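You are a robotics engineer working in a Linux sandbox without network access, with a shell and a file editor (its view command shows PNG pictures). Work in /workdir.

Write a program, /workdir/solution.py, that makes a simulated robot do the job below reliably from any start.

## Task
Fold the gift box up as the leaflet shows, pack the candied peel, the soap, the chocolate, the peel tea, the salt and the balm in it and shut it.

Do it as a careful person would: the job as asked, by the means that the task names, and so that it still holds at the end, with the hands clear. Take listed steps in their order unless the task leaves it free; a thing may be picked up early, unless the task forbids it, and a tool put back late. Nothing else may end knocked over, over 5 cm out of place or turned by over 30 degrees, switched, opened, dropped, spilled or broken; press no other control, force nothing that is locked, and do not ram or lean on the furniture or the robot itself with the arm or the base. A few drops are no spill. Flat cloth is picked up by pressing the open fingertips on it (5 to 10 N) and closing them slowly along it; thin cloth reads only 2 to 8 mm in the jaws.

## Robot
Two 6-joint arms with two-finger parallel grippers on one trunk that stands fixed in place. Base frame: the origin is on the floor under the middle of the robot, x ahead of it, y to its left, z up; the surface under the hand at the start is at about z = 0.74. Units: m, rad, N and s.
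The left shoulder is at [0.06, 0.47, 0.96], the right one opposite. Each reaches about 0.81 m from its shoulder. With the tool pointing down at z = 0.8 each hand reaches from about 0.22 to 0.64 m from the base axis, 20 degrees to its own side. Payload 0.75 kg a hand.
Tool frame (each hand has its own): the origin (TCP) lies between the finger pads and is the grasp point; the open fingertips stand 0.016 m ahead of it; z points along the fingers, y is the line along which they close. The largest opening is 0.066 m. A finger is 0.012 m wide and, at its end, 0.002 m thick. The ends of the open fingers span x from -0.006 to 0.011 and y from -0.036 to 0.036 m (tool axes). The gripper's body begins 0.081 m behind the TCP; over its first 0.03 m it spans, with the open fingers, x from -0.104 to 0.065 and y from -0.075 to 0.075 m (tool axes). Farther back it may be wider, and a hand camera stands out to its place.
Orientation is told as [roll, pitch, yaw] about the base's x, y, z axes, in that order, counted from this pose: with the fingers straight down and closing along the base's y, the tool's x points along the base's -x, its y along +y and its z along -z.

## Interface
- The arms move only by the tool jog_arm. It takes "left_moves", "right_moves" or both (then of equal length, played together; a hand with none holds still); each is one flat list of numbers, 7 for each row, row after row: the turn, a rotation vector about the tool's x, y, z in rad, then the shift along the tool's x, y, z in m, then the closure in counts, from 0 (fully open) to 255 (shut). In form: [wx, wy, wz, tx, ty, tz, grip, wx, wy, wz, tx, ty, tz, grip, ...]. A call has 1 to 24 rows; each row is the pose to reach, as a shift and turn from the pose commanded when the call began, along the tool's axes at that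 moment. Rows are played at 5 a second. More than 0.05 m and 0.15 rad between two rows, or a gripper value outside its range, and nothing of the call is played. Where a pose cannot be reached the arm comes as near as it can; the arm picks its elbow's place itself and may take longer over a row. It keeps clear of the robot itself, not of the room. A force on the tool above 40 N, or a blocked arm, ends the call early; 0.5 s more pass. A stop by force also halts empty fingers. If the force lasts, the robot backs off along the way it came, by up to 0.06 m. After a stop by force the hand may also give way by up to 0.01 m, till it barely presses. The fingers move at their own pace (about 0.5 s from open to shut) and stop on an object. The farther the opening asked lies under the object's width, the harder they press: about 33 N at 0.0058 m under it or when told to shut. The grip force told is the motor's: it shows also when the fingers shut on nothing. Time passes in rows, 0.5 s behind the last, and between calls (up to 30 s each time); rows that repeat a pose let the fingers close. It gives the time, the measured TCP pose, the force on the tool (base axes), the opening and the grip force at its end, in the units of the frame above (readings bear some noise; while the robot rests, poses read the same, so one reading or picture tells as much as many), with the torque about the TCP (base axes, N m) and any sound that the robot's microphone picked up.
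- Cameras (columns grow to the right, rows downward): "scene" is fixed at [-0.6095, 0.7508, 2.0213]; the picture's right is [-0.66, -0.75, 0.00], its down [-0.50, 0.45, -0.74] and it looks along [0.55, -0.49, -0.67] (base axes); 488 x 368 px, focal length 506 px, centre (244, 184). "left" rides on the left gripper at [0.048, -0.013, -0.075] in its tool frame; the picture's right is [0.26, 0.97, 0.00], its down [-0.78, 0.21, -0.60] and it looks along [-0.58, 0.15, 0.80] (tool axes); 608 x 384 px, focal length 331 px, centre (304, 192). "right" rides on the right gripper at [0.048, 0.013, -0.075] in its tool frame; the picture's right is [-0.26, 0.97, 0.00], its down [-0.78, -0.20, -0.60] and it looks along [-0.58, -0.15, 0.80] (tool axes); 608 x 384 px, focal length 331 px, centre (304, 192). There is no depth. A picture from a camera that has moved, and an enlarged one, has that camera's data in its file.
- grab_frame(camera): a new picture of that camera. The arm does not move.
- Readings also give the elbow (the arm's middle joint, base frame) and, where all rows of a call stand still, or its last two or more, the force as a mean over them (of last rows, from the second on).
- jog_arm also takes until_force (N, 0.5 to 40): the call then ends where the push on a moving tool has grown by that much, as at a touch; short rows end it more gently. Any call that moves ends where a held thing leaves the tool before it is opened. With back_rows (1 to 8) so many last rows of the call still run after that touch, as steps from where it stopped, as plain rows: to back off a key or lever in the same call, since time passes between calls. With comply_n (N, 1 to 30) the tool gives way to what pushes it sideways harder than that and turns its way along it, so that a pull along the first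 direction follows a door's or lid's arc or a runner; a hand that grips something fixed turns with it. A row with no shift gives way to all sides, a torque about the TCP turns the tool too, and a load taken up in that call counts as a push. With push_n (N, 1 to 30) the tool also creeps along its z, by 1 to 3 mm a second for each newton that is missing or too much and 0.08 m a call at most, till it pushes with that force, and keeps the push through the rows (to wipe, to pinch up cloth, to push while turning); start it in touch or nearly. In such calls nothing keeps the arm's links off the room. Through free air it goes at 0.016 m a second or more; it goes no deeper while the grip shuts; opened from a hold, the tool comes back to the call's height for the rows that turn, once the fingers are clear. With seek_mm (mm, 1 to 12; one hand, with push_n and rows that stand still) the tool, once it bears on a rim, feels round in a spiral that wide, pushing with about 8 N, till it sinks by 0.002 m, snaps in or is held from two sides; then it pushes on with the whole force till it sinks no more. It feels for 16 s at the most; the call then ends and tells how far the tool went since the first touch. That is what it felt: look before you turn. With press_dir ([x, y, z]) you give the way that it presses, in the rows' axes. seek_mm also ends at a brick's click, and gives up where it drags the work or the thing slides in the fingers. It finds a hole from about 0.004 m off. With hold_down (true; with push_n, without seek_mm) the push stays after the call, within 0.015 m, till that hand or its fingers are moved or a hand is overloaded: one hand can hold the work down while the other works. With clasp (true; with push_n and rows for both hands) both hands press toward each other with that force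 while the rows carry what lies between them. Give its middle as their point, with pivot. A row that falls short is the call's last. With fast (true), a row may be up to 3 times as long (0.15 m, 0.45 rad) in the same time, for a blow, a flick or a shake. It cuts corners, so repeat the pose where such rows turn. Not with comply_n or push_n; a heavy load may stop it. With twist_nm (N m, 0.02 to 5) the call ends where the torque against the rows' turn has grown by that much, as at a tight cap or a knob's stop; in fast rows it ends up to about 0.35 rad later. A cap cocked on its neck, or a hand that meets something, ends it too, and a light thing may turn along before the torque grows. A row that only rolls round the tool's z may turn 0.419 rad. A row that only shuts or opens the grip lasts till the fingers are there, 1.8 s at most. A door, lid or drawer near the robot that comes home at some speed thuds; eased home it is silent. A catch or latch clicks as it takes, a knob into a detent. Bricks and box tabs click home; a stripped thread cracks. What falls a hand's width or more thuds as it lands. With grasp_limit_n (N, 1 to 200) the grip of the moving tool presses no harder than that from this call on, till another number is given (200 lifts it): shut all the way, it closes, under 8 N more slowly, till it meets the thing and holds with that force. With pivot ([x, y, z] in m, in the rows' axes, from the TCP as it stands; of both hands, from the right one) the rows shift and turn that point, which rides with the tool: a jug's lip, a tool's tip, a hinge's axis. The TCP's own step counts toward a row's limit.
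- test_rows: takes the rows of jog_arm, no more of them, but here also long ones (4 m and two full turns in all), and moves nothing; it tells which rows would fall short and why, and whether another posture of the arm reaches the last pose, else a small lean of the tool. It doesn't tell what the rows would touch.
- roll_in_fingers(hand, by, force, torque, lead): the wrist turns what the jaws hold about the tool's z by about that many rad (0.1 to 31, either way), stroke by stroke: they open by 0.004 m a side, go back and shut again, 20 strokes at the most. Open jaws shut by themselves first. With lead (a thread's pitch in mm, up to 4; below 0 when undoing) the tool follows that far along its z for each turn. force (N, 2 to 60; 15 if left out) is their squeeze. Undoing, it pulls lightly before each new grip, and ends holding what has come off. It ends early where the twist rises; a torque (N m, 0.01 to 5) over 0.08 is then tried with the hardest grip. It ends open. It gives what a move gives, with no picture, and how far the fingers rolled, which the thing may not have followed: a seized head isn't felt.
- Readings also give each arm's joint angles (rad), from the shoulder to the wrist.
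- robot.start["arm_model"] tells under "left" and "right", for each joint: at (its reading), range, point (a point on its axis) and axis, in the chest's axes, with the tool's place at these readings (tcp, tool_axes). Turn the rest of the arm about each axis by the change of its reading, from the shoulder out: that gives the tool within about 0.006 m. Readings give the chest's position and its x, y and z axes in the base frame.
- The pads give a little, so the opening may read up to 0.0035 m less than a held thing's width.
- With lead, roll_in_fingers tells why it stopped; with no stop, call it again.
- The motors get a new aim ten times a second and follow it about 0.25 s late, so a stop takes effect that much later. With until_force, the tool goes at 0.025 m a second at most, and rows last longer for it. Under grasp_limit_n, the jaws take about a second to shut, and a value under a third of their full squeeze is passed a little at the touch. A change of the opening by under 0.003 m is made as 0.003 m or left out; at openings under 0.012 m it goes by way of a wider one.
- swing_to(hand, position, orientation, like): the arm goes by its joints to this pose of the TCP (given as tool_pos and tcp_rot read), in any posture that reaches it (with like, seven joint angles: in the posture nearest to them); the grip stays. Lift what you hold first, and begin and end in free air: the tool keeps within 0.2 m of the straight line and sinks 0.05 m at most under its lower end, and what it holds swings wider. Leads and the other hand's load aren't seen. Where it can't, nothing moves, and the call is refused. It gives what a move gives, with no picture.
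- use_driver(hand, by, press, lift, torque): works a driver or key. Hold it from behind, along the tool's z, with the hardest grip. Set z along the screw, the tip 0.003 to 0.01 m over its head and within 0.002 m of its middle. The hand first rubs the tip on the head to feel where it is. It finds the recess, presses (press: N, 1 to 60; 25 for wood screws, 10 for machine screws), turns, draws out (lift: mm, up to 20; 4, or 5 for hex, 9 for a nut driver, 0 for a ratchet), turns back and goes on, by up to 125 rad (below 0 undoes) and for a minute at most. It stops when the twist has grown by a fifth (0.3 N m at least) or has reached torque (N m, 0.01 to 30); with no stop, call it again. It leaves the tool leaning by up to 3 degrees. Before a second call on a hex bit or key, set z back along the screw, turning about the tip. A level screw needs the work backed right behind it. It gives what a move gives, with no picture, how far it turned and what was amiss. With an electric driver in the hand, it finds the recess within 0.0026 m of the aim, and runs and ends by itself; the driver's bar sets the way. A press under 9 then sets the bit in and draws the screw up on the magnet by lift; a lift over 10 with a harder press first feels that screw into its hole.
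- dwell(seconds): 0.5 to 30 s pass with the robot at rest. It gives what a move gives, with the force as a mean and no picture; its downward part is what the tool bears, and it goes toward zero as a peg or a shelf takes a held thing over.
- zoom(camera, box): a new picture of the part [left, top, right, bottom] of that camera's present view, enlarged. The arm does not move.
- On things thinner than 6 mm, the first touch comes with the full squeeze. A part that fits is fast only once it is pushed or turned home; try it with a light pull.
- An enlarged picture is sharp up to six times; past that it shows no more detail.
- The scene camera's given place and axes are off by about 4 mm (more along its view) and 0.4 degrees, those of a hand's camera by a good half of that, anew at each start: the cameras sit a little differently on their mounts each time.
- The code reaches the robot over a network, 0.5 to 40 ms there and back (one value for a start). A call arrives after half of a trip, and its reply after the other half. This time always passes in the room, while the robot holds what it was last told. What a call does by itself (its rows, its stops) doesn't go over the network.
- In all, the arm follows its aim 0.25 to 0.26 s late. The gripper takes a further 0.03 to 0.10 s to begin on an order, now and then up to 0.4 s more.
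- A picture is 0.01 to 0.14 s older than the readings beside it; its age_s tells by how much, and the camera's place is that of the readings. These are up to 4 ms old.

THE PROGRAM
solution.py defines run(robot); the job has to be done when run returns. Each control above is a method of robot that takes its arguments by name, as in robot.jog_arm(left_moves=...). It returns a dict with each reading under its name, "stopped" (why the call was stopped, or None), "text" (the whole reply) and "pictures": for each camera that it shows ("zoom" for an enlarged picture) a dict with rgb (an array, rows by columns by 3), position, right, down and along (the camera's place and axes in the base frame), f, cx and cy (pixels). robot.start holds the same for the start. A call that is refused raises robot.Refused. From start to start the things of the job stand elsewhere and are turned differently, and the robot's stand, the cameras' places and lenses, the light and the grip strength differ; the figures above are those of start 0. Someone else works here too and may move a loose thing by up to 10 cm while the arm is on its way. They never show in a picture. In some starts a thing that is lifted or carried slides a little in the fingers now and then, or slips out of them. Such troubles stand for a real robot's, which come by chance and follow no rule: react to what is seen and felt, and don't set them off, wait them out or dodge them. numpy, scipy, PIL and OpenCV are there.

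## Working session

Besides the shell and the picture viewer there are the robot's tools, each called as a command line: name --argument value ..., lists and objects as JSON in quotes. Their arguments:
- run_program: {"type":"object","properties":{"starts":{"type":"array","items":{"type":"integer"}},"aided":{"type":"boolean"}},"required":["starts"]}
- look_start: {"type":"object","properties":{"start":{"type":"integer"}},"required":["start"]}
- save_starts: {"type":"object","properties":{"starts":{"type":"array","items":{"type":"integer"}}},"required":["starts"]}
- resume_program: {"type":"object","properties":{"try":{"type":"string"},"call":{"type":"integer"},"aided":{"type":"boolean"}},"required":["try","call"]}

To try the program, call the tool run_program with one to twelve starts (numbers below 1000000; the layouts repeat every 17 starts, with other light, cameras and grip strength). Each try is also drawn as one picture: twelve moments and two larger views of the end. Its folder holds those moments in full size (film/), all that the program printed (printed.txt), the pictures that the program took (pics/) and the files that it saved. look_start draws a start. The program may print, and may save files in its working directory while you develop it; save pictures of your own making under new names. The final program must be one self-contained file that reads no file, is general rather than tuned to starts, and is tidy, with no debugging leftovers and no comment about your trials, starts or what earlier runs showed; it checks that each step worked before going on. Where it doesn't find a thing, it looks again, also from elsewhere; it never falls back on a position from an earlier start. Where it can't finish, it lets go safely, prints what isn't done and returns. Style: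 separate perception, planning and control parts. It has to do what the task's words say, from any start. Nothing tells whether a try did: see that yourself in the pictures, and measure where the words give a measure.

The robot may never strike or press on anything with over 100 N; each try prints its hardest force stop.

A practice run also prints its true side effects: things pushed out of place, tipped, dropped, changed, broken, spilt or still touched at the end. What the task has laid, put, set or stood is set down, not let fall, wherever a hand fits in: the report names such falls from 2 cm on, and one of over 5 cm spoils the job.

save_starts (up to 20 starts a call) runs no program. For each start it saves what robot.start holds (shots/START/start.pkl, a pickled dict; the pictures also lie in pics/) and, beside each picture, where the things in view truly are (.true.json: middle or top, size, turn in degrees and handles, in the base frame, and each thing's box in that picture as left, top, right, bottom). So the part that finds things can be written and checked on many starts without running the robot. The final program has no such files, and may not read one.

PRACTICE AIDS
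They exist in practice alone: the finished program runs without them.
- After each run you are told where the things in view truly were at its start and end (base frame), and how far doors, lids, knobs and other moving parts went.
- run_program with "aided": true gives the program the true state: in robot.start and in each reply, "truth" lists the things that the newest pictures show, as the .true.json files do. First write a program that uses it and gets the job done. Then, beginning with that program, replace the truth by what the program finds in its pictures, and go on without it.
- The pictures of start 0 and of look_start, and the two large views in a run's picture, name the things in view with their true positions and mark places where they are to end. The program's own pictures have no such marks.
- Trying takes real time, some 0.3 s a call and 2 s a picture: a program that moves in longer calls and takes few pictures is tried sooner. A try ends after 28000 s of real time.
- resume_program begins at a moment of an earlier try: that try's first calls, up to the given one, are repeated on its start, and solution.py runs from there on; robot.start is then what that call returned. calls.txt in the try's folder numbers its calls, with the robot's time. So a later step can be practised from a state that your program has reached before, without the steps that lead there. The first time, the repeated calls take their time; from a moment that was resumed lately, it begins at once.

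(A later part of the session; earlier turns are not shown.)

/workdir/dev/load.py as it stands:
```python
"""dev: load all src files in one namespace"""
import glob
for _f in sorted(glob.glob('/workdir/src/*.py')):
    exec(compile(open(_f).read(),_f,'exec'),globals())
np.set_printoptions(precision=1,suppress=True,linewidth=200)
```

```bash
cd /workdir && cat src/d_planning.py
```

```text
# ======================================================================
# Planning: the moves of the job
# ======================================================================

CLEAR = 0.12
LOOKOUTS = {
    "left": [(-0.15, 0.3, 2.1, 0.85, 1.5, -0.1), (0.35, 0.2, 2.0, 0.15, 0.35, -1.65), (0.2, -0.1, 2.6, 1.3, 0.5, -2.1),
             (0.45, 0.65, 1.3, 0.0, 1.35, -2.15), (1.4, 0.55, 1.5, -1.25, 1.0, -2.35),
             (1.55, 0.1, 2.3, -1.65, 1.05, -1.85), (1.2, 0.6, 1.15, -0.1, 1.7, 0.65)],
    "right": [(0.6, 0.2, 2.1, -0.25, 0.4, -0.5), (1.4, 0.45, 1.6, -1.1, 0.75, -2.6), (0.6, 0.9, 0.85, 0.4, 1.6, -1.05),
              (0.1, 0.45, 2.0, 0.95, 1.3, -1.3), (1.4, 0.5, 1.4, -0.55, 1.6, 0.8), (0.3, 0.75, 1.4, 1.1, 1.15, 2.55),
              (0.15, -0.3, 2.6, 1.6, 0.8, 1.5)]}
PARKED = {hand: hand_pose(vec(0.33, -0.36 * MIRROR[hand], 0.95), -UP, vec(0, 1, 0)) for hand in HANDS}


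def outward(hand, point):
    """The level direction from that hand's shoulder to a point."""
    return unit((point - SHOULDER[hand]) * [1, 1, 0])


class Job:
    def __init__(self, body):
        self.body, self.arms = body, body.arms
        self.box = Box(FOLDING_PLACE)

    def note(self, text):
        pass

    # ---- getting about ----

    def move(self, hand, steps, speed=0.15):
        return self.body.move(speed=speed, **{hand: steps})

    def rise(self, hand, height=CLEAR):
        """Lets go of any push and takes the hand straight up."""
        arm = self.arms[hand]
        here = arm.tool if arm.push.any() else arm.goal
        if here[2, 3] < TABLE + height - 0.005:
            self.move(hand, [Step(here, push=0), shifted(here, UP * (TABLE + height - here[2, 3]))])

    def go_over(self, hand, T, width, height=CLEAR):
        arm = self.arms[hand]
        self.rise(hand, height)
        if arm.adrift:
            self.body.swing(hand, arm.aim)
        self.body.travel(hand, arm.joints(shifted(T, UP * max(TABLE + height - T[2, 3], 0))), width)

    def park(self, hand):
        self.go_over(hand, PARKED[hand], None)

    def make_good(self, hand, T, local=TIP, ways=(1, 1, 1), within=0.0012):
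        """Moves on by what a point of the hand still lacks of its place in the pose T."""
        arm = self.arms[hand]
        for _ in range(4):
            lack = (apply(T, local) - apply(arm.tool, local)) * ways
            if np.linalg.norm(lack) < within:
                break
            self.move(hand, [shifted(arm.goal, 0.8 * lack * min(1, 0.01 / np.linalg.norm(lack)))], 0.03)

    # ---- looking ----

    def get_bearings(self):
        """Finds the flat blank, and by it how both arms truly stand."""
        for hand in HANDS:
            self.body.swing(hand, self.arms[hand].joints(PARKED[hand]))
        for _ in range(4):
            views = []
            for hand in HANDS:
                for joints in LOOKOUTS[hand]:
                    self.body.travel(hand, vec(*joints), OPEN)
                    views.append(self.body.look(hand))
                self.park(hand)
            found = calibrate_on_blank(views)
            if found:
                errors, self.box = found
                for hand in HANDS:
                    self.arms[hand].errors = errors[hand]
                return
        raise Failed("the flat box was not found")

    def view_of(self, hand, point, distance=0.28, way=None, slope=66):
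        """Looks at a point along the level direction `way`, from as nearly that slope as the arm allows."""
        arm = self.arms[hand]
        way = outward(hand, point) if way is None else unit(way)
        right = np.cross(UP, way)

        def tool(slope):
            along = leaning(way, 100 - slope)
            place = point - distance * leaning(way, 90 - slope)
            return pose(np.column_stack([right, np.cross(along, right), along]), place) @ inverse(arm.told_mount)

        self.go_over(hand, arm.easiest(tool(s) for s in range(slope, 20, -4)), OPEN)
        return self.body.look(hand)

    def survey(self, hand, x, y, name=None, **how):
        """Looks at that part of the box and brings what is known of it up to date."""
        view = self.view_of(hand, self.box.point(x, y), **how)
        self.box, agreement = follow_box(view, self.box, name)
        return agreement

    # ---- holding and sliding the box ----

    def press(self, hand, x, y, force, lean):
        """Presses the shut fingers on a panel that lies flat, and learns by the touch how high they truly are."""
        arm = self.arms[hand]
        T = finger_pose(self.box.point(x, y, CARD / 2), leaning(vec(0, MIRROR[hand], 0), lean), vec(0, 1, 0))
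        self.go_over(hand, T, 0)
        self.move(hand, [shifted(T, 0.012 * UP)])
        self.move(hand, [T, Step(push=-force / 2 * UP), Step(push=-force * UP)], 0.03)
        arm.lift = np.clip(arm.lift + TABLE + CARD - arm.lowest(), -0.005, 0.005)

    def drag_to(self, place, hands):
        """Slides the box with the hands that press on it."""
        spots = {hand: apply(inverse(self.box.frame), apply(self.arms[hand].tool, TIP)) for hand in hands}
        way = [Box(self.box.place + t * (place - self.box.place), self.box.angles) for t in (1 / 3, 2 / 3, 1)]
        self.body.move(speed=0.06, **{
            hand: [shifted(self.arms[hand].goal, box.point(*spot) - self.box.point(*spot)) for box in way]
            for hand, spot in spots.items()})
        self.box = way[-1]
        for _ in range(5):
            lacks = {hand: (self.box.point(*spot) - apply(self.arms[hand].tool, TIP)) * [1, 1, 0]
                     for hand, spot in spots.items()}
            if max(map(np.linalg.norm, lacks.values())) < 0.002:
                break
            self.body.move(speed=0.04, **{hand: [shifted(self.arms[hand].goal, lack)] for hand, lack in lacks.items()})
        self.body.move(speed=0.04, **{hand: [self.arms[hand].tool] for hand in hands})

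    def take(self, hand, name, point, along, states, force=15, depth=0.035, width=0.03):
        """Grips a standing panel so that the hand can follow it through those states of the box."""
        arm = self.arms[hand]
        grips = [Grip(name, point, along, side) for side in (1, -1)]
        grips = [grip for grip in grips if all(arm.at_ease(grip.on(box)) for box in states)]
        if not grips:
            raise Failed(f"the {hand} hand cannot reach the {name}")
        grip = min(grips, key=lambda grip: max(abs(arm.joints(grip.on(box))[5]) for box in states))
        T = pose(grip.on(states[0])[:3, :3], grip.on(self.box)[:3, 3])
        above = shifted(T, -depth * T[:3, 2])
        self.go_over(hand, above, width)
        self.move(hand, [above])
        self.make_good(hand, above, within=0.002)
        self.body.limit_grip(hand, force)
        self.move(hand, [shifted(arm.goal, depth * T[:3, 2])], 0.06)
        self.make_good(hand, T)
        self.move(hand, [Step(width=0)] * 6)
        self.note("  gripped")
        return grip

    def let_go(self, hand, width=0.026, depth=0.04):
        arm = self.arms[hand]
        self.move(hand, [arm.tool] + [Step(width=width)] * 2, 0.05)
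        self.move(hand, [shifted(arm.goal, -depth * arm.goal[:3, 2])], 0.08)

    def carry(self, hand, name, point, along, place):
        """Takes the box to that place by a standing wall."""
        arm, start = self.arms[hand], self.box.place
        way = [Box(start + t * (place - start), self.box.angles) for t in np.linspace(0, 1, 5)]
        self.take(hand, name, point, along, way)
        held = inverse(self.box.frame) @ arm.tool
        self.move(hand, [shifted(box.frame @ held, 0.004 * UP) for box in way] + [way[-1].frame @ held], 0.07)
        self.box = way[-1]
        self.make_good(hand, self.box.frame @ held, within=0.002)
        self.let_go(hand)

    def fold_ear(self, hand, name, end=155):
        """Grips an ear, turns it well past square, holds it there and brings it back to where it rests."""
        wall, (x, y), _, _ = PANELS[name]
        across, along = np.sign(x), np.sign(y)

        def states(*degrees):
            return [self.box.folded({wall: rad(87), name: rad(a)}) for a in np.linspace(*degrees, 8)]

        there, back = states(np.degrees(self.box.angles[name]), end), states(end, rest_after(end) - 4)
        grip = self.take(hand, name, (across * 0.131, along * 0.119, 0), (-across, 0), there, 20)
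        self.move(hand, [grip.on(box) for box in there], 0.05)
        self.make_good(hand, grip.on(there[-1]))
        self.body.wait(6.0)
        self.note("  turned")
        self.box = self.box.folded({name: back[-1].angles[name]})
        self.move(hand, [grip.on(box) for box in back], 0.05)
        self.let_go(hand)

    # ---- folding a panel that lies flat, with one hand ----

    def stroke(self, hand, crease, depth, sway):
        """One finger pins the card behind a crease; the other takes the panel's edge up, and over where it can."""
        arm = self.arms[hand]
        side = 1 if np.cross(crease.up, crease.out) @ outward(hand, crease.hinge) < 0 else -1
        reach, height = depth * np.cos(rad(crease.fold)), depth * np.sin(rad(max(crease.fold, 0)))
        flat = height < 0.004

        def rolled(point, finger, degrees, gap):
            return finger_pose(point, unit(sway - crease.way(degrees + 90)), side * crease.way(degrees), finger, gap)

        self.body.limit_grip(hand, 8)
        if flat:
            width = min(depth + 0.014, OPEN)
            foot = crease.hinge + (depth + 0.006) * crease.out - CARD / 2 * UP
            self.land(hand, rolled(foot, side, -6, width), width, 3)
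            foot = foot - 0.007 * crease.out
            self.move(hand, [shifted(arm.goal, -0.007 * crease.out)], 0.02)
            self.make_good(hand, rolled(foot, side, -6, width), pad_end(side, width), (1, 1, 0), 0.0015)
            foot = apply(arm.tool, pad_end(side, width)) * [1, 1, 0] + TABLE * UP
            self.move(hand, [Step(rolled(foot, side, -5, width), push=-15 * UP)], 0.02)
            level = arm.lowest(side)
            for degrees in np.arange(-3.0, 1.5, 0.35):
                self.move(hand, [rolled(foot, side, degrees, width)], 0.02)
                if arm.lowest(side) > max(level + 0.0003, arm.lowest(-side) - 0.0033):
                    break
            self.note(f"  level {degrees:.1f} rise {(arm.lowest(side) - level) * 1000:.2f}")
            start, back, height = degrees, arm.width - depth, 0.0
        else:
            start, back = -1.0, min(OPEN - 0.005 - reach + FLARE * height, 0.032)
            self.land(hand, rolled(crease.hinge - back * crease.out + CARD / 2 * UP, -side, start, OPEN), OPEN, 15)
        pin = apply(arm.tool, pad_end(-side, arm.width)) * [1, 1, 0] + (TABLE + CARD) * UP
        back = back if flat else (crease.hinge - pin) @ crease.out

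        def lead(degrees):
            """By how much the panel is ahead of the hand's roll while its edge sticks to the finger."""
            return np.arcsin(min((height + back * np.sin(rad(degrees))) / depth, 0.93))

        def carried(degrees):
            gap = depth * np.cos(lead(degrees)) + back * np.cos(rad(degrees)) - FLARE * height
            return Step(rolled(pin, -side, degrees, gap), gap - (0.010 if flat else 0.007))

        roll = 42
        self.move(hand, [carried(start)] * 5, 0.02)
        self.note("  touch")
        rolls = np.r_[np.arange(start, 4, 0.5 if flat else 1), np.linspace(4, roll, 26 if flat else 17)]
        self.move(hand, [carried(a) for a in rolls], 0.035)
        fold = roll + np.degrees(lead(roll))
        if lead(roll) > rad(58):
            self.note("  rolled")
            lean = rad(roll) + FLARE
            fold = min(np.degrees(lean + np.arccos(-np.cos(lean) * back / depth)), 139 if depth > 0.05 else 170)
            gap = (back * np.sin(rad(fold)) + CARD) / np.sin(rad(fold - roll))
            self.body.limit_grip(hand, 16)
            self.move(hand, [Step(rolled(pin, -side, roll, gap), max(gap - 0.006, 0), -17 * UP)], 0.008)
        self.body.wait(6.0)
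        self.note(f"  held {fold:.0f} back {back * 1000:.1f} grip {arm.grip * 1000:.1f}")
        self.move(hand, [Step(rolled(pin, -side, roll, OPEN), OPEN, -10 * UP)], 0.02)
        self.move(hand, [Step(arm.tool, push=0), shifted(rolled(pin, -side, roll, OPEN), 0.005 * UP),
                         shifted(rolled(pin + 0.004 * crease.out, -side, 15, OPEN), 0.012 * UP)], 0.06)
        return rest_after(fold)

    def land(self, hand, T, width, force):
        """Comes down on the pose T from above and presses there."""
        hover = shifted(T, 0.008 * UP)
        self.go_over(hand, T, width)
        self.move(hand, [shifted(T, 0.06 * UP)])
        self.make_good(hand, shifted(T, 0.06 * UP), within=0.002)
        self.move(hand, [hover], 0.08)
        self.make_good(hand, hover)
        self.move(hand, [shifted(self.arms[hand].goal, -0.008 * UP), Step(push=-force / 2 * UP),
                         Step(push=-force * UP)], 0.03)

    def fold_flat_panel(self, hand, name, at, depth, sway, goal):
        for _ in range(8):
            crease = Crease(self.box, name, at)
            if crease.fold > goal:
                return
            rest = self.stroke(hand, crease, depth, sway)
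            self.box = self.box.folded({name: rad(rest)})
            x, y, _ = apply(inverse(self.box.frame), crease.hinge)
            self.survey(hand, 0.5 * x, y - 0.03, name)
            self.note(f"{name} {rest:.0f}")
        raise Failed(f"the {name} would not fold")

    # ---- the front wall ----

    def front(self, wall, roll):
        """The box with its front wall at one angle and the two creases of the wall's top at another, together."""
        return self.box.folded({"front wall": rad(wall), "wall top": rad(roll / 2), "inner wall": rad(roll / 2)})

    def raise_front_wall(self):
        """Grips the inner wall and stands the front wall up by it, long enough for its crease to set."""
        roll = np.degrees(self.box.angles["wall top"] + self.box.angles["inner wall"])
        self.box = self.front(0, roll)
        there = [self.front(*state) for state in np.linspace((0, max(roll, 42)), (92, 12), 9)]
        back = [self.front(*state) for state in np.linspace((92, 12), (50, 25), 4)]
        grip = self.take("right", "inner wall", (-0.025, -0.183, 0), (0, 1), there, 20)
        self.move("right", [grip.on(box) for box in there], 0.05)
        self.make_good("right", grip.on(there[-1]))
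        self.body.wait(6.0)
        self.note("  raised")
        self.move("right", [grip.on(box) for box in back], 0.05)
        self.box = back[-1]
        self.let_go("right")

    def fold_wall_top(self, low=36, end=112):
        """Grips the narrow wall top itself, so that only its outer crease bends, and turns it past square."""
        wall, top, inner = (np.degrees(self.box.angles[name]) for name in ("front wall", "wall top", "inner wall"))

        def states(first, last, count):
            return [self.box.folded({"front wall": rad(a), "wall top": rad(b), "inner wall": 0.0})
                    for a, b in np.linspace(first, last, count)]

        there, back = states((wall, top + inner), (low, end), 9), states((low, end), (wall - 3, rest_after(end)), 4)
        grip = self.take("left", "wall top", (-0.02, -0.139, 0), (0, 1), there, 30, 0.07, 0.04)
        for k, box in enumerate(there):
            self.move("left", [Step(grip.on(box), push=-min(k, 4) * UP)], 0.04)
            if k % 2 == 0:
                self.note(f"  turning {k}")
        self.make_good("left", grip.on(there[-1]))
        self.note("  turned")
        self.body.wait(6.0)
        self.note("  turned")
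        self.move("left", [Step(grip.on(box), push=0) for box in back], 0.05)
        self.box = back[-1]
        self.let_go("left", 0.03, 0.07)

    def former(self, wall, top, inner, radius, clear, off=0.0):
        """One fingertip on the inner wall and the other just clear of the front wall, with the creases so folded."""
        inward = self.box.way(0, 1)
        box = self.box.folded({"front wall": rad(wall), "wall top": rad(top), "inner wall": rad(inner)})
        tip = Crease(box, "inner wall").point(inner, radius, CARD / 2 + off)
        span = tip - Crease(box, "front wall").point(wall, 0.026, CARD / 2 + clear)
        lean = np.clip(np.degrees(np.arctan2(span @ UP, span @ inward)), -5, 52)
        gap = min(np.linalg.norm(span), OPEN)
        return Step(hand_pose(tip, leaning(inward, lean), inward, pad_end(1, gap)), gap,
                    np.interp(wall, (50, 90), (0, 2)) * inward)

    def roll_front_wall(self, stages):
        """One finger draws the inner wall over and down while the other comes to bear on the front wall."""
        start = self.former(*stages[0])
        self.body.limit_grip("right", 30)
        self.go_over("right", start.tool, OPEN)
        self.move("right", [start])
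        self.make_good("right", start.tool, within=0.002)
        self.note("  ready")
        for first, last in zip(stages, stages[1:]):
            self.move("right", [self.former(*state) for state in np.linspace(first, last, 8)], 0.04)
            self.note(f"  formed {last[:3]}")
        self.move("right", [Step(width=0, push=-5 * UP)] * 8)
        self.body.wait(3.0)
        self.note("  squeezed")
        self.box = self.front(90, 180).folded({name: rad(90) for name in ("left side", "right side", "left front ear", "right front ear")})

    # ---- the back wall and the lid ----

    def from_behind(self, point, lean):
        """The left hand's pose with its shut fingertips at that point, pointing toward the box's front."""
        return hand_pose(point, leaning(self.box.way(0, -1), lean), self.box.way(0, 1, -1))

    def on_lid(self, wall, lid, radius, lean):
        box = self.box.folded({"back wall": rad(wall), "lid": rad(lid)})
        return self.from_behind(Crease(box, "lid").point(lid, radius, CARD / 2 + 0.002), lean)
```

```bash
cd /workdir && cat dev/dv.py dev/x_lid.py dev/fake.py dev/mont.py; cat solution.py
```

```text
from load import *
import pickle,os,json
from PIL import Image
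class Rec:
    """counts calls, keeps last truth"""
    keep=False
    def __init__(s,robot): s._r=robot; s.n=0; s.start=robot.start; s.Refused=robot.Refused; s.truth=robot.start.get('truth'); s.log=[]
    def __getattr__(s,k):
        f=getattr(s._r,k)
        def g(**kw):
            s.n+=1; r=f(**kw)
            if r.get('truth'):
                new={t['name']:t for t in r['truth']}
                if s.keep and s.truth: new={**{t['name']:t for t in s.truth},**new}
                s.truth=list(new.values())
            if r.get('stopped'): print('  STOP',s.n,r['stopped'])
            for line in r.get('text','').split('\n'):
                if re.search('click|thud|sound|heard|crack|microph',line): print('  SOUND',s.n,line[:200],[k for k in r if not k.startswith(('left','right'))])
            return r
        return g
SHORT={'right side':'RS','left side':'LS','right back ear':'RBE','left back ear':'LBE','right front ear':'RFE','left front ear':'LFE','front wall':'FW','wall top':'WT','inner wall':'IW','back wall':'BW','lid':'LID','right lid wing':'RW','left lid wing':'LW','lid flap':'FLAP'}
LONG={v:k for k,v in SHORT.items()}
def tr(robot,allp=False):
    if not robot.truth: return ''
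    d={t['name']:t for t in robot.truth}; b=d.get('gift box')
    o=f"box {b['centre']} y{b['yaw']:.0f} t{b['tilt']} " if b else ''
    return o+' '.join(f"{SHORT[n]}={d['gift box '+n]['now']:g}" for n in SHORT if 'gift box '+n in d and (allp or abs(d['gift box '+n]['now'])>0.6))
def ckpt(name,robot,state):
    import copy
    B=state['B']; r=B.robot; B.robot=None; rep=B.reply; B.reply={k:v for k,v in rep.items() if k!='pictures'}
    pickle.dump((robot.n,state),open(name+'.pkl','wb')); B.robot=r; print('CKPT',name,robot.n)
def resume(path,robot):
    n,state=pickle.load(open('/workdir/runs/'+path+'.pkl','rb')); robot.n=n; state['B'].robot=robot
    for a in state['B'].arms.values(): a.__dict__.setdefault('adrift',False); a.__dict__.setdefault('wanted',a.ordered)
    return state
def snap(robot,P,half=0.1):
    c=pickle.load(open('/workdir/dev/scene_cam.pkl','rb')) if 'pictures' not in robot.start or 'scene' not in robot.start['pictures'] else robot.start['pictures']['scene']
    q=np.asarray(P)-c['position']; d=q@c['along']; u=c['cx']+c['f']*q@c['right']/d; v=c['cy']+c['f']*q@c['down']/d; w=c['f']*half/d
    robot.zoom(camera='scene',box=[int(max(u-w,0)),int(max(v-.75*w,0)),int(min(u+w,488)),int(min(v+.75*w,368))])
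def setcam(i):
    c=pickle.load(open(f'/workdir/shots/{i}/start.pkl','rb'))['pictures']['scene']; pickle.dump(c,open('/workdir/dev/scene_cam.pkl','wb'))

def overlay(view,box,name=None):
    im=view.rgb.copy(); im[view.hidden>0]=im[view.hidden>0]//2+np.uint8([0,0,60])
    for n,F in box.frames().items():
        Q=in_front(apply(inverse(view.camera)@F,OUTLINES[n]))
        if len(Q)>2: cv2.polylines(im,[np.round(np.clip(view.pixels(Q),-3e4,3e4)*16).astype(np.int32)],True,(0,255,0),1,cv2.LINE_AA,4)
    if name: Image.fromarray(im).save(name+'.png')
    return im
def bs(box): return f"({box.place[0]*1000:.1f},{box.place[1]*1000:.1f},{np.degrees(box.place[2]):.1f}) "+' '.join(f"{SHORT[n]}={np.degrees(a):.0f}" for n,a in box.angles.items() if abs(a)>0.02)
class DevJob(Job):
    verbose=True; watch='left'; cheat=False; both=False
    def __init__(s,body,box=None):
        super().__init__(body)
        if box is not None: s.box=box
    def note(s,text):
        r=s.body.robot
        if text.startswith(' '):
            if not s.verbose: return
            a=s.body.arms[s.watch]; r.grab_frame(camera=s.watch)
            if s.both: r.keep=True; r.grab_frame(camera=OTHER[s.watch]); r.grab_frame(camera='scene'); r.keep=False
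            print(f"[{r.n}] {text}: w={a.width*1000:.1f} sq={a.squeeze:.0f} F={np.linalg.norm(a.force):.0f} e={(a.tool[:3,3]-a.goal[:3,3])*1000} | {tr(r)}"); return
        print(f"[{r.n}] {text}: {bs(s.box)} sh={getattr(s,'sh',0):.2f} | {tr(r)}")
    def view_of(s,*a,**k):
        s.view=super().view_of(*a,**k); r=s.body.robot
        v=s.view; pickle.dump(dict(rgb=v.rgb,f=v.f,centre=v.centre,camera=v.camera,hidden=v.hidden>0,truth=r.truth,box=s.box,hand=v.hand),open(f'view{r.n:03d}.pkl','wb'))
        return s.view
    def survey(s,*a,**k):
        ag=super().survey(*a,**k); s.sh=ag.share(); overlay(s.view,s.box,f'ov{s.body.robot.n:03d}')
        if s.cheat:
            for t in s.body.robot.truth:
                n=t['name'][9:]
                if n in s.box.angles and abs(np.degrees(s.box.angles[n])-t['now'])>3: print('   cheat',n,round(np.degrees(s.box.angles[n])),t['now']); s.box=s.box.folded({n:rad(t['now'])})
        return ag
def save(name,J): ckpt(name,J.body.robot,dict(B=J.body,box=J.box))
def again(path,robot):
    robot=Rec(robot); S=resume(path,robot); return DevJob(S['B'],S['box'])
from dv import *
def lift_lid(J):
    J.press('right',0.0,-0.005,18,20)
    st=lambda *d:[J.box.folded({'back wall':rad(a*0.3),'lid':rad(a*0.7)}) for a in np.linspace(*d,6)]
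    there=st(0,46)
    g=J.take('left','lid flap',(0.0,0.315,0),(0,-1),there,15)
    J.move('left',[g.on(b) for b in there],0.08); J.make_good('left',g.on(there[-1]),within=0.003); J.body.wait(5); J.note('  lifted')
    back=st(46,18); J.move('left',[g.on(b) for b in back],0.08); J.box=back[-1]
    J.let_go('left'); J.note('  let go'); J.note('lift')
def tip(J,y,z,lean): return J.from_behind(J.box.point(0,y,z),lean)
def push_up(J):
    T=tip(J,0.315,0.012,45)
    J.go_over('left',T,0,0.14)
    J.move('left',[T,tip(J,0.272,0.012,45),tip(J,0.258,0.06,70)],0.08); J.note('  scooped')
    J.move('left',[tip(J,0.215,0.07,75),tip(J,0.165,0.06,72)],0.06); J.make_good('left',tip(J,0.165,0.06,72),within=0.003); J.note('  under')
    for w,l in ((30,36),(45,33),(60,32),(72,32)):
        T=J.on_lid(w,l,0.048,72); J.move('left',[T],0.05); J.make_good('left',T,within=0.003); J.note(f'  wall {w} {l}')
    J.body.wait(6); J.note('  held')
    J.move('left',[J.on_lid(55,25,0.048,72),J.on_lid(35,15,0.055,72)],0.08); J.note('  back'); J.note('push')
    J.box=J.box.folded({'back wall':rad(38),'lid':rad(18)})
def fork(J,rear,front,fixed=1):
    span=rear-front; gap=min(np.linalg.norm(span),OPEN)
    return Step(hand_pose(rear if fixed>0 else front,np.cross(span,J.box.way(1,0)),span,pad_end(fixed,gap)),gap)
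def close(J):
    J.move('left',[J.on_lid(w,l,r,lean) for w,l,r,lean in ((55,20,0.048,72),(75,24,0.048,72),(89,28,0.05,70),(89,45,0.052,64),(89,58,0.054,58))],0.05)
    J.make_good('left',J.on_lid(89,58,0.054,58),within=0.003,ways=(0,1,1))
    J.note('  half'); save('half',J)
def tucker(J,l,f,off=0.0,a=0.03):
    box=J.box.folded({'back wall':rad(90),'lid':rad(l),'lid flap':rad(f)})
    return fork(J,Crease(box,'lid').point(l,0.127),Crease(box,'lid flap').point(f,a,CARD/2+off))
def sync(J):
    L=J.arms['left']; y=apply(inverse(J.box.frame),apply(L.tool,TIP))[1]-HALF_Y-CARD/2-0.0015
    J.box=Box(J.box.place+np.r_[J.box.way(0,y)[:2],0],J.box.angles); print('   shift',round(y*1000,1))
def shut(J,peak=106):
    R=J.arms['right']; L=J.arms['left']; f0=np.degrees(J.box.angles['lid flap'])
    J.move('right',[Step(R.tool,push=0),shifted(R.tool,J.box.way(0,-0.004,0.005)),shifted(R.tool,J.box.way(0,-0.06,0.01)),shifted(R.tool,J.box.way(0,-0.07,0.12))],0.08)
    J.note('  off ridge'); J.watch='right'
    J.box=Box(J.box.place+np.r_[J.box.way(0,-0.008)[:2],0],J.box.angles)
    S=tucker(J,65,f0,0.012); J.move('right',[Step(shifted(S.tool,0.06*UP),S.width)]); J.make_good('right',shifted(S.tool,0.06*UP),within=0.002)
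    J.move('right',[shifted(R.goal,-0.06*UP)],0.05); J.note('  on lid')
    T=J.from_behind(J.box.point(0,HALF_Y+CARD/2+0.0015,0.047),70)
    J.move('left',[shifted(L.tool,J.box.way(0,0.02,0.01)),shifted(T,J.box.way(0,0.035,0.035)),shifted(T,J.box.way(0,0.03))],0.08); J.make_good('left',shifted(T,J.box.way(0,0.03)),within=0.002)
    J.move('left',[shifted(L.goal,J.box.way(0,-0.03))],0.03); J.make_good('left',T,ways=(0,1,0),within=0.002); sync(J); J.note('  backstop'); save('backstop',J)
    for l,f,p in ((66,80,1),(67,peak,2)):
        S=tucker(J,l,f); J.move('right',[Step(S.tool,S.width,J.box.way(0,p))],0.03)
        sync(J); S=tucker(J,l,f); J.make_good('right',S.tool,pad_end(-1,S.width),within=0.0015,ways=(0,1,1)); J.note(f'  tuck {l} {f}')
    lack=R.goal[:3,3]-S.tool[:3,3]
    J.move('right',[Step(shifted(T.tool,lack),T.width) for T in (tucker(J,71,peak),tucker(J,76,peak-4))],0.03); J.note('  in'); save('tucked',J)
    def press(l):
        p=Crease(J.box.folded({'back wall':rad(90),'lid':rad(l)}),'lid').point(l,0.127)
        return Step(hand_pose(p,leaning(J.box.way(0,1),20),J.box.way(0,1),pad_end(1,0.06)),0.06)
    J.move('right',[Step(press(76).tool,0.06,0),press(84),press(91)],0.03)
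    J.make_good('right',press(91).tool,pad_end(1,0.06),ways=(0,0,1)); J.note('  down')
    J.move('left',[shifted(L.tool,J.box.way(0,0.03,0.03))],0.05); J.note('  left off'); save('down',J)
    J.move('right',[shifted(R.goal,0.005*UP),shifted(R.goal,0.04*UP)],0.02); J.note('  right off')
    for t in (3,10,30):
        J.body.wait(t); J.note(f'  wait {t}')
def ridge(J,y=-0.077):
    T=hand_pose(J.box.point(0,y,0.0595),leaning(J.box.way(0,1),52),J.box.way(0,1))
    J.go_over('right',T,0,0.14); J.move('right',[shifted(T,0.012*UP)]); J.make_good('right',shifted(T,0.012*UP))
    J.move('right',[T,Step(push=-6*UP),Step(push=-12*UP)],0.03)
"""kinematic dry run: checks reach and clearances"""
from dv import *
from scipy.spatial import cKDTree, ConvexHull
def surf(h,step=0.008):
    H=ConvexHull(h); out=[]
    for s in H.simplices:
        a,b,c=h[s]; n=int(max(np.linalg.norm(a-b),np.linalg.norm(a-c),np.linalg.norm(b-c))/step)+1
        out+=[a+(b-a)*i/n+(c-a)*j/n for i in range(n+1) for j in range(n+1-i)]
    out=np.array(out); return out[np.unique(np.round(out/step*1.3),axis=0,return_index=True)[1]]
_H=hand_hulls(0); FP=[surf(h) for h in _H[:2]]; BP=np.vstack([surf(h,0.012) for h in _H[2:]])
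def pts(hand,q,w):
    e,wr,T=chain(hand,q)
    return apply(T,np.vstack([FP[0]+[0,w/2,0],FP[1]-[0,w/2,0]])),apply(T,BP),e+(wr-e)*np.linspace(0,1,12)[:,None]
class DryBody(Body):
    def __init__(s,start=11):
        class R: pass
        r=R(); r.start=pickle.load(open(f'/workdir/shots/{start}/start.pkl','rb')); super().__init__(r); s.reset(); s.job=None; s.rows=0
    def reset(s): s.m=dict(hands=9,table=9,stand=9,leaf=9,box=9,bend=9,q1=0,q5=0,q4=9,q3=0)
    def report(s,tag): print(f"{tag:22s}",' '.join(f"{k}={v*1000:.0f}" if k in('hands','table','stand','leaf','box') else f"{k}={v:.2f}" for k,v in s.m.items()),'rows',s.rows); s.reset()
    def play(s,plan,**kw):
        for row in zip(*plan.values()):
            s.rows+=1
            for h,(q,st) in zip(plan,row):
                a=s.arms[h]; a.aim=a.q=q; a.read=forward(h,q); a.grip=a.width=st.width; a.push=st.push
            P={h:pts(h,a.q,a.width) for h,a in s.arms.items()}; m=s.m
            L,R=[np.vstack(P[h][:2]) for h in HANDS]
            m['hands']=min(m['hands'],cKDTree(L).query(R,distance_upper_bound=0.1)[0].min(),cKDTree(L).query(P['right'][2])[0].min()-0.04,cKDTree(R).query(P['left'][2])[0].min()-0.04)
            for h in plan:
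                A=np.vstack(P[h][:2]); q=s.arms[h].q
                m['table']=min(m['table'],P[h][1][:,2].min()-TABLE)
                m['stand']=min(m['stand'],np.maximum(A[:,0]-0.183,A[:,2]-0.835).min())
                m['leaf']=min(m['leaf'],np.maximum.reduce([0.61+(A[:,2]-TABLE)*0.35-A[:,0],A[:,1]-0.2,A[:,2]-1.05]).min())
                if s.job is not None:
                    fr=s.job.box.frames(); rim=np.einsum('nij,nj->ni',np.array([fr[n] for n in NAMES])[RIM_PANEL][:,:3],np.c_[RIM_POINT,np.ones(len(RIM_POINT))])
                    m['box']=min(m['box'],cKDTree(rim).query(P[h][1])[0].min())
                m['bend']=min(m['bend'],q[2]-CRANK); m['q1']=max(m['q1'],q[1]); m['q5']=max(m['q5'],abs(q[5])); m['q4']=min(m['q4'],q[4]); m['q3']=max(m['q3'],abs(q[3]))
        return True
    def limit_grip(s,h,f): pass
    def wait(s,t): s.rows+=int(t*5)
    def look(s,h): return None
    def swing(s,h,q): s.arms[h].adrift=False; s.travel(h,q)
class DryJob(Job):
    def note(s,text):
        if not text.startswith(" "): s.body.report(text)
    def survey(s,hand,x,y,name=None,**how): s.view_of(hand,s.box.point(x,y),**how)
def dry(place=(0.399,0.06,0.244),angles={}):
    B=DryBody(); J=DryJob(B); J.box=Box(place,{LONG[k]:rad(v) for k,v in angles.items()}); B.job=J; J.park('left'); J.park('right'); B.reset(); return J
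import sys
from PIL import Image, ImageDraw
def mont(files,cols,out='/workdir/m.png',scale=1.0,rot=False):
    ims=[Image.open(f).convert('RGB') for f in files]
    if rot: ims=[i.rotate(180) for i in ims]
    ims=[i.resize((int(i.width*scale),int(i.height*scale)),Image.LANCZOS) for i in ims]
    w=max(i.width for i in ims);h=max(i.height for i in ims)
    W=Image.new('RGB',(w*cols,h*((len(ims)+cols-1)//cols)))
    for k,(i,f) in enumerate(zip(ims,files)):
        d=ImageDraw.Draw(i); t=f.split('/')[-1][:-4]; d.rectangle([0,0,6*len(t)+4,11],fill=(0,0,0)); d.text((2,0),t,fill=(255,255,0))
        W.paste(i,((k%cols)*w,(k//cols)*h))
    W.save(out)
if __name__=='__main__':
    a=sys.argv[1:]; rot='-r' in a; a=[x for x in a if x!='-r']
    mont(a[2:],int(a[0]),scale=float(a[1]),rot=rot)
import sys; sys.path.insert(0,'/workdir/dev')
from x_lid import *
def run(robot):
    J=again('059_start11/bw',robot); J.watch='left'; J.cheat=True; J.both=True
    L,R=J.arms['left'],J.arms['right']; B=J.body; Z=vec(0,0,0)
    B.limit_grip('left',200); B.limit_grip('right',200); J.rise('right'); ridge(J); close(J); shut(J); snap(B.robot,J.box.point(0,0.0,0.05),0.16)
```

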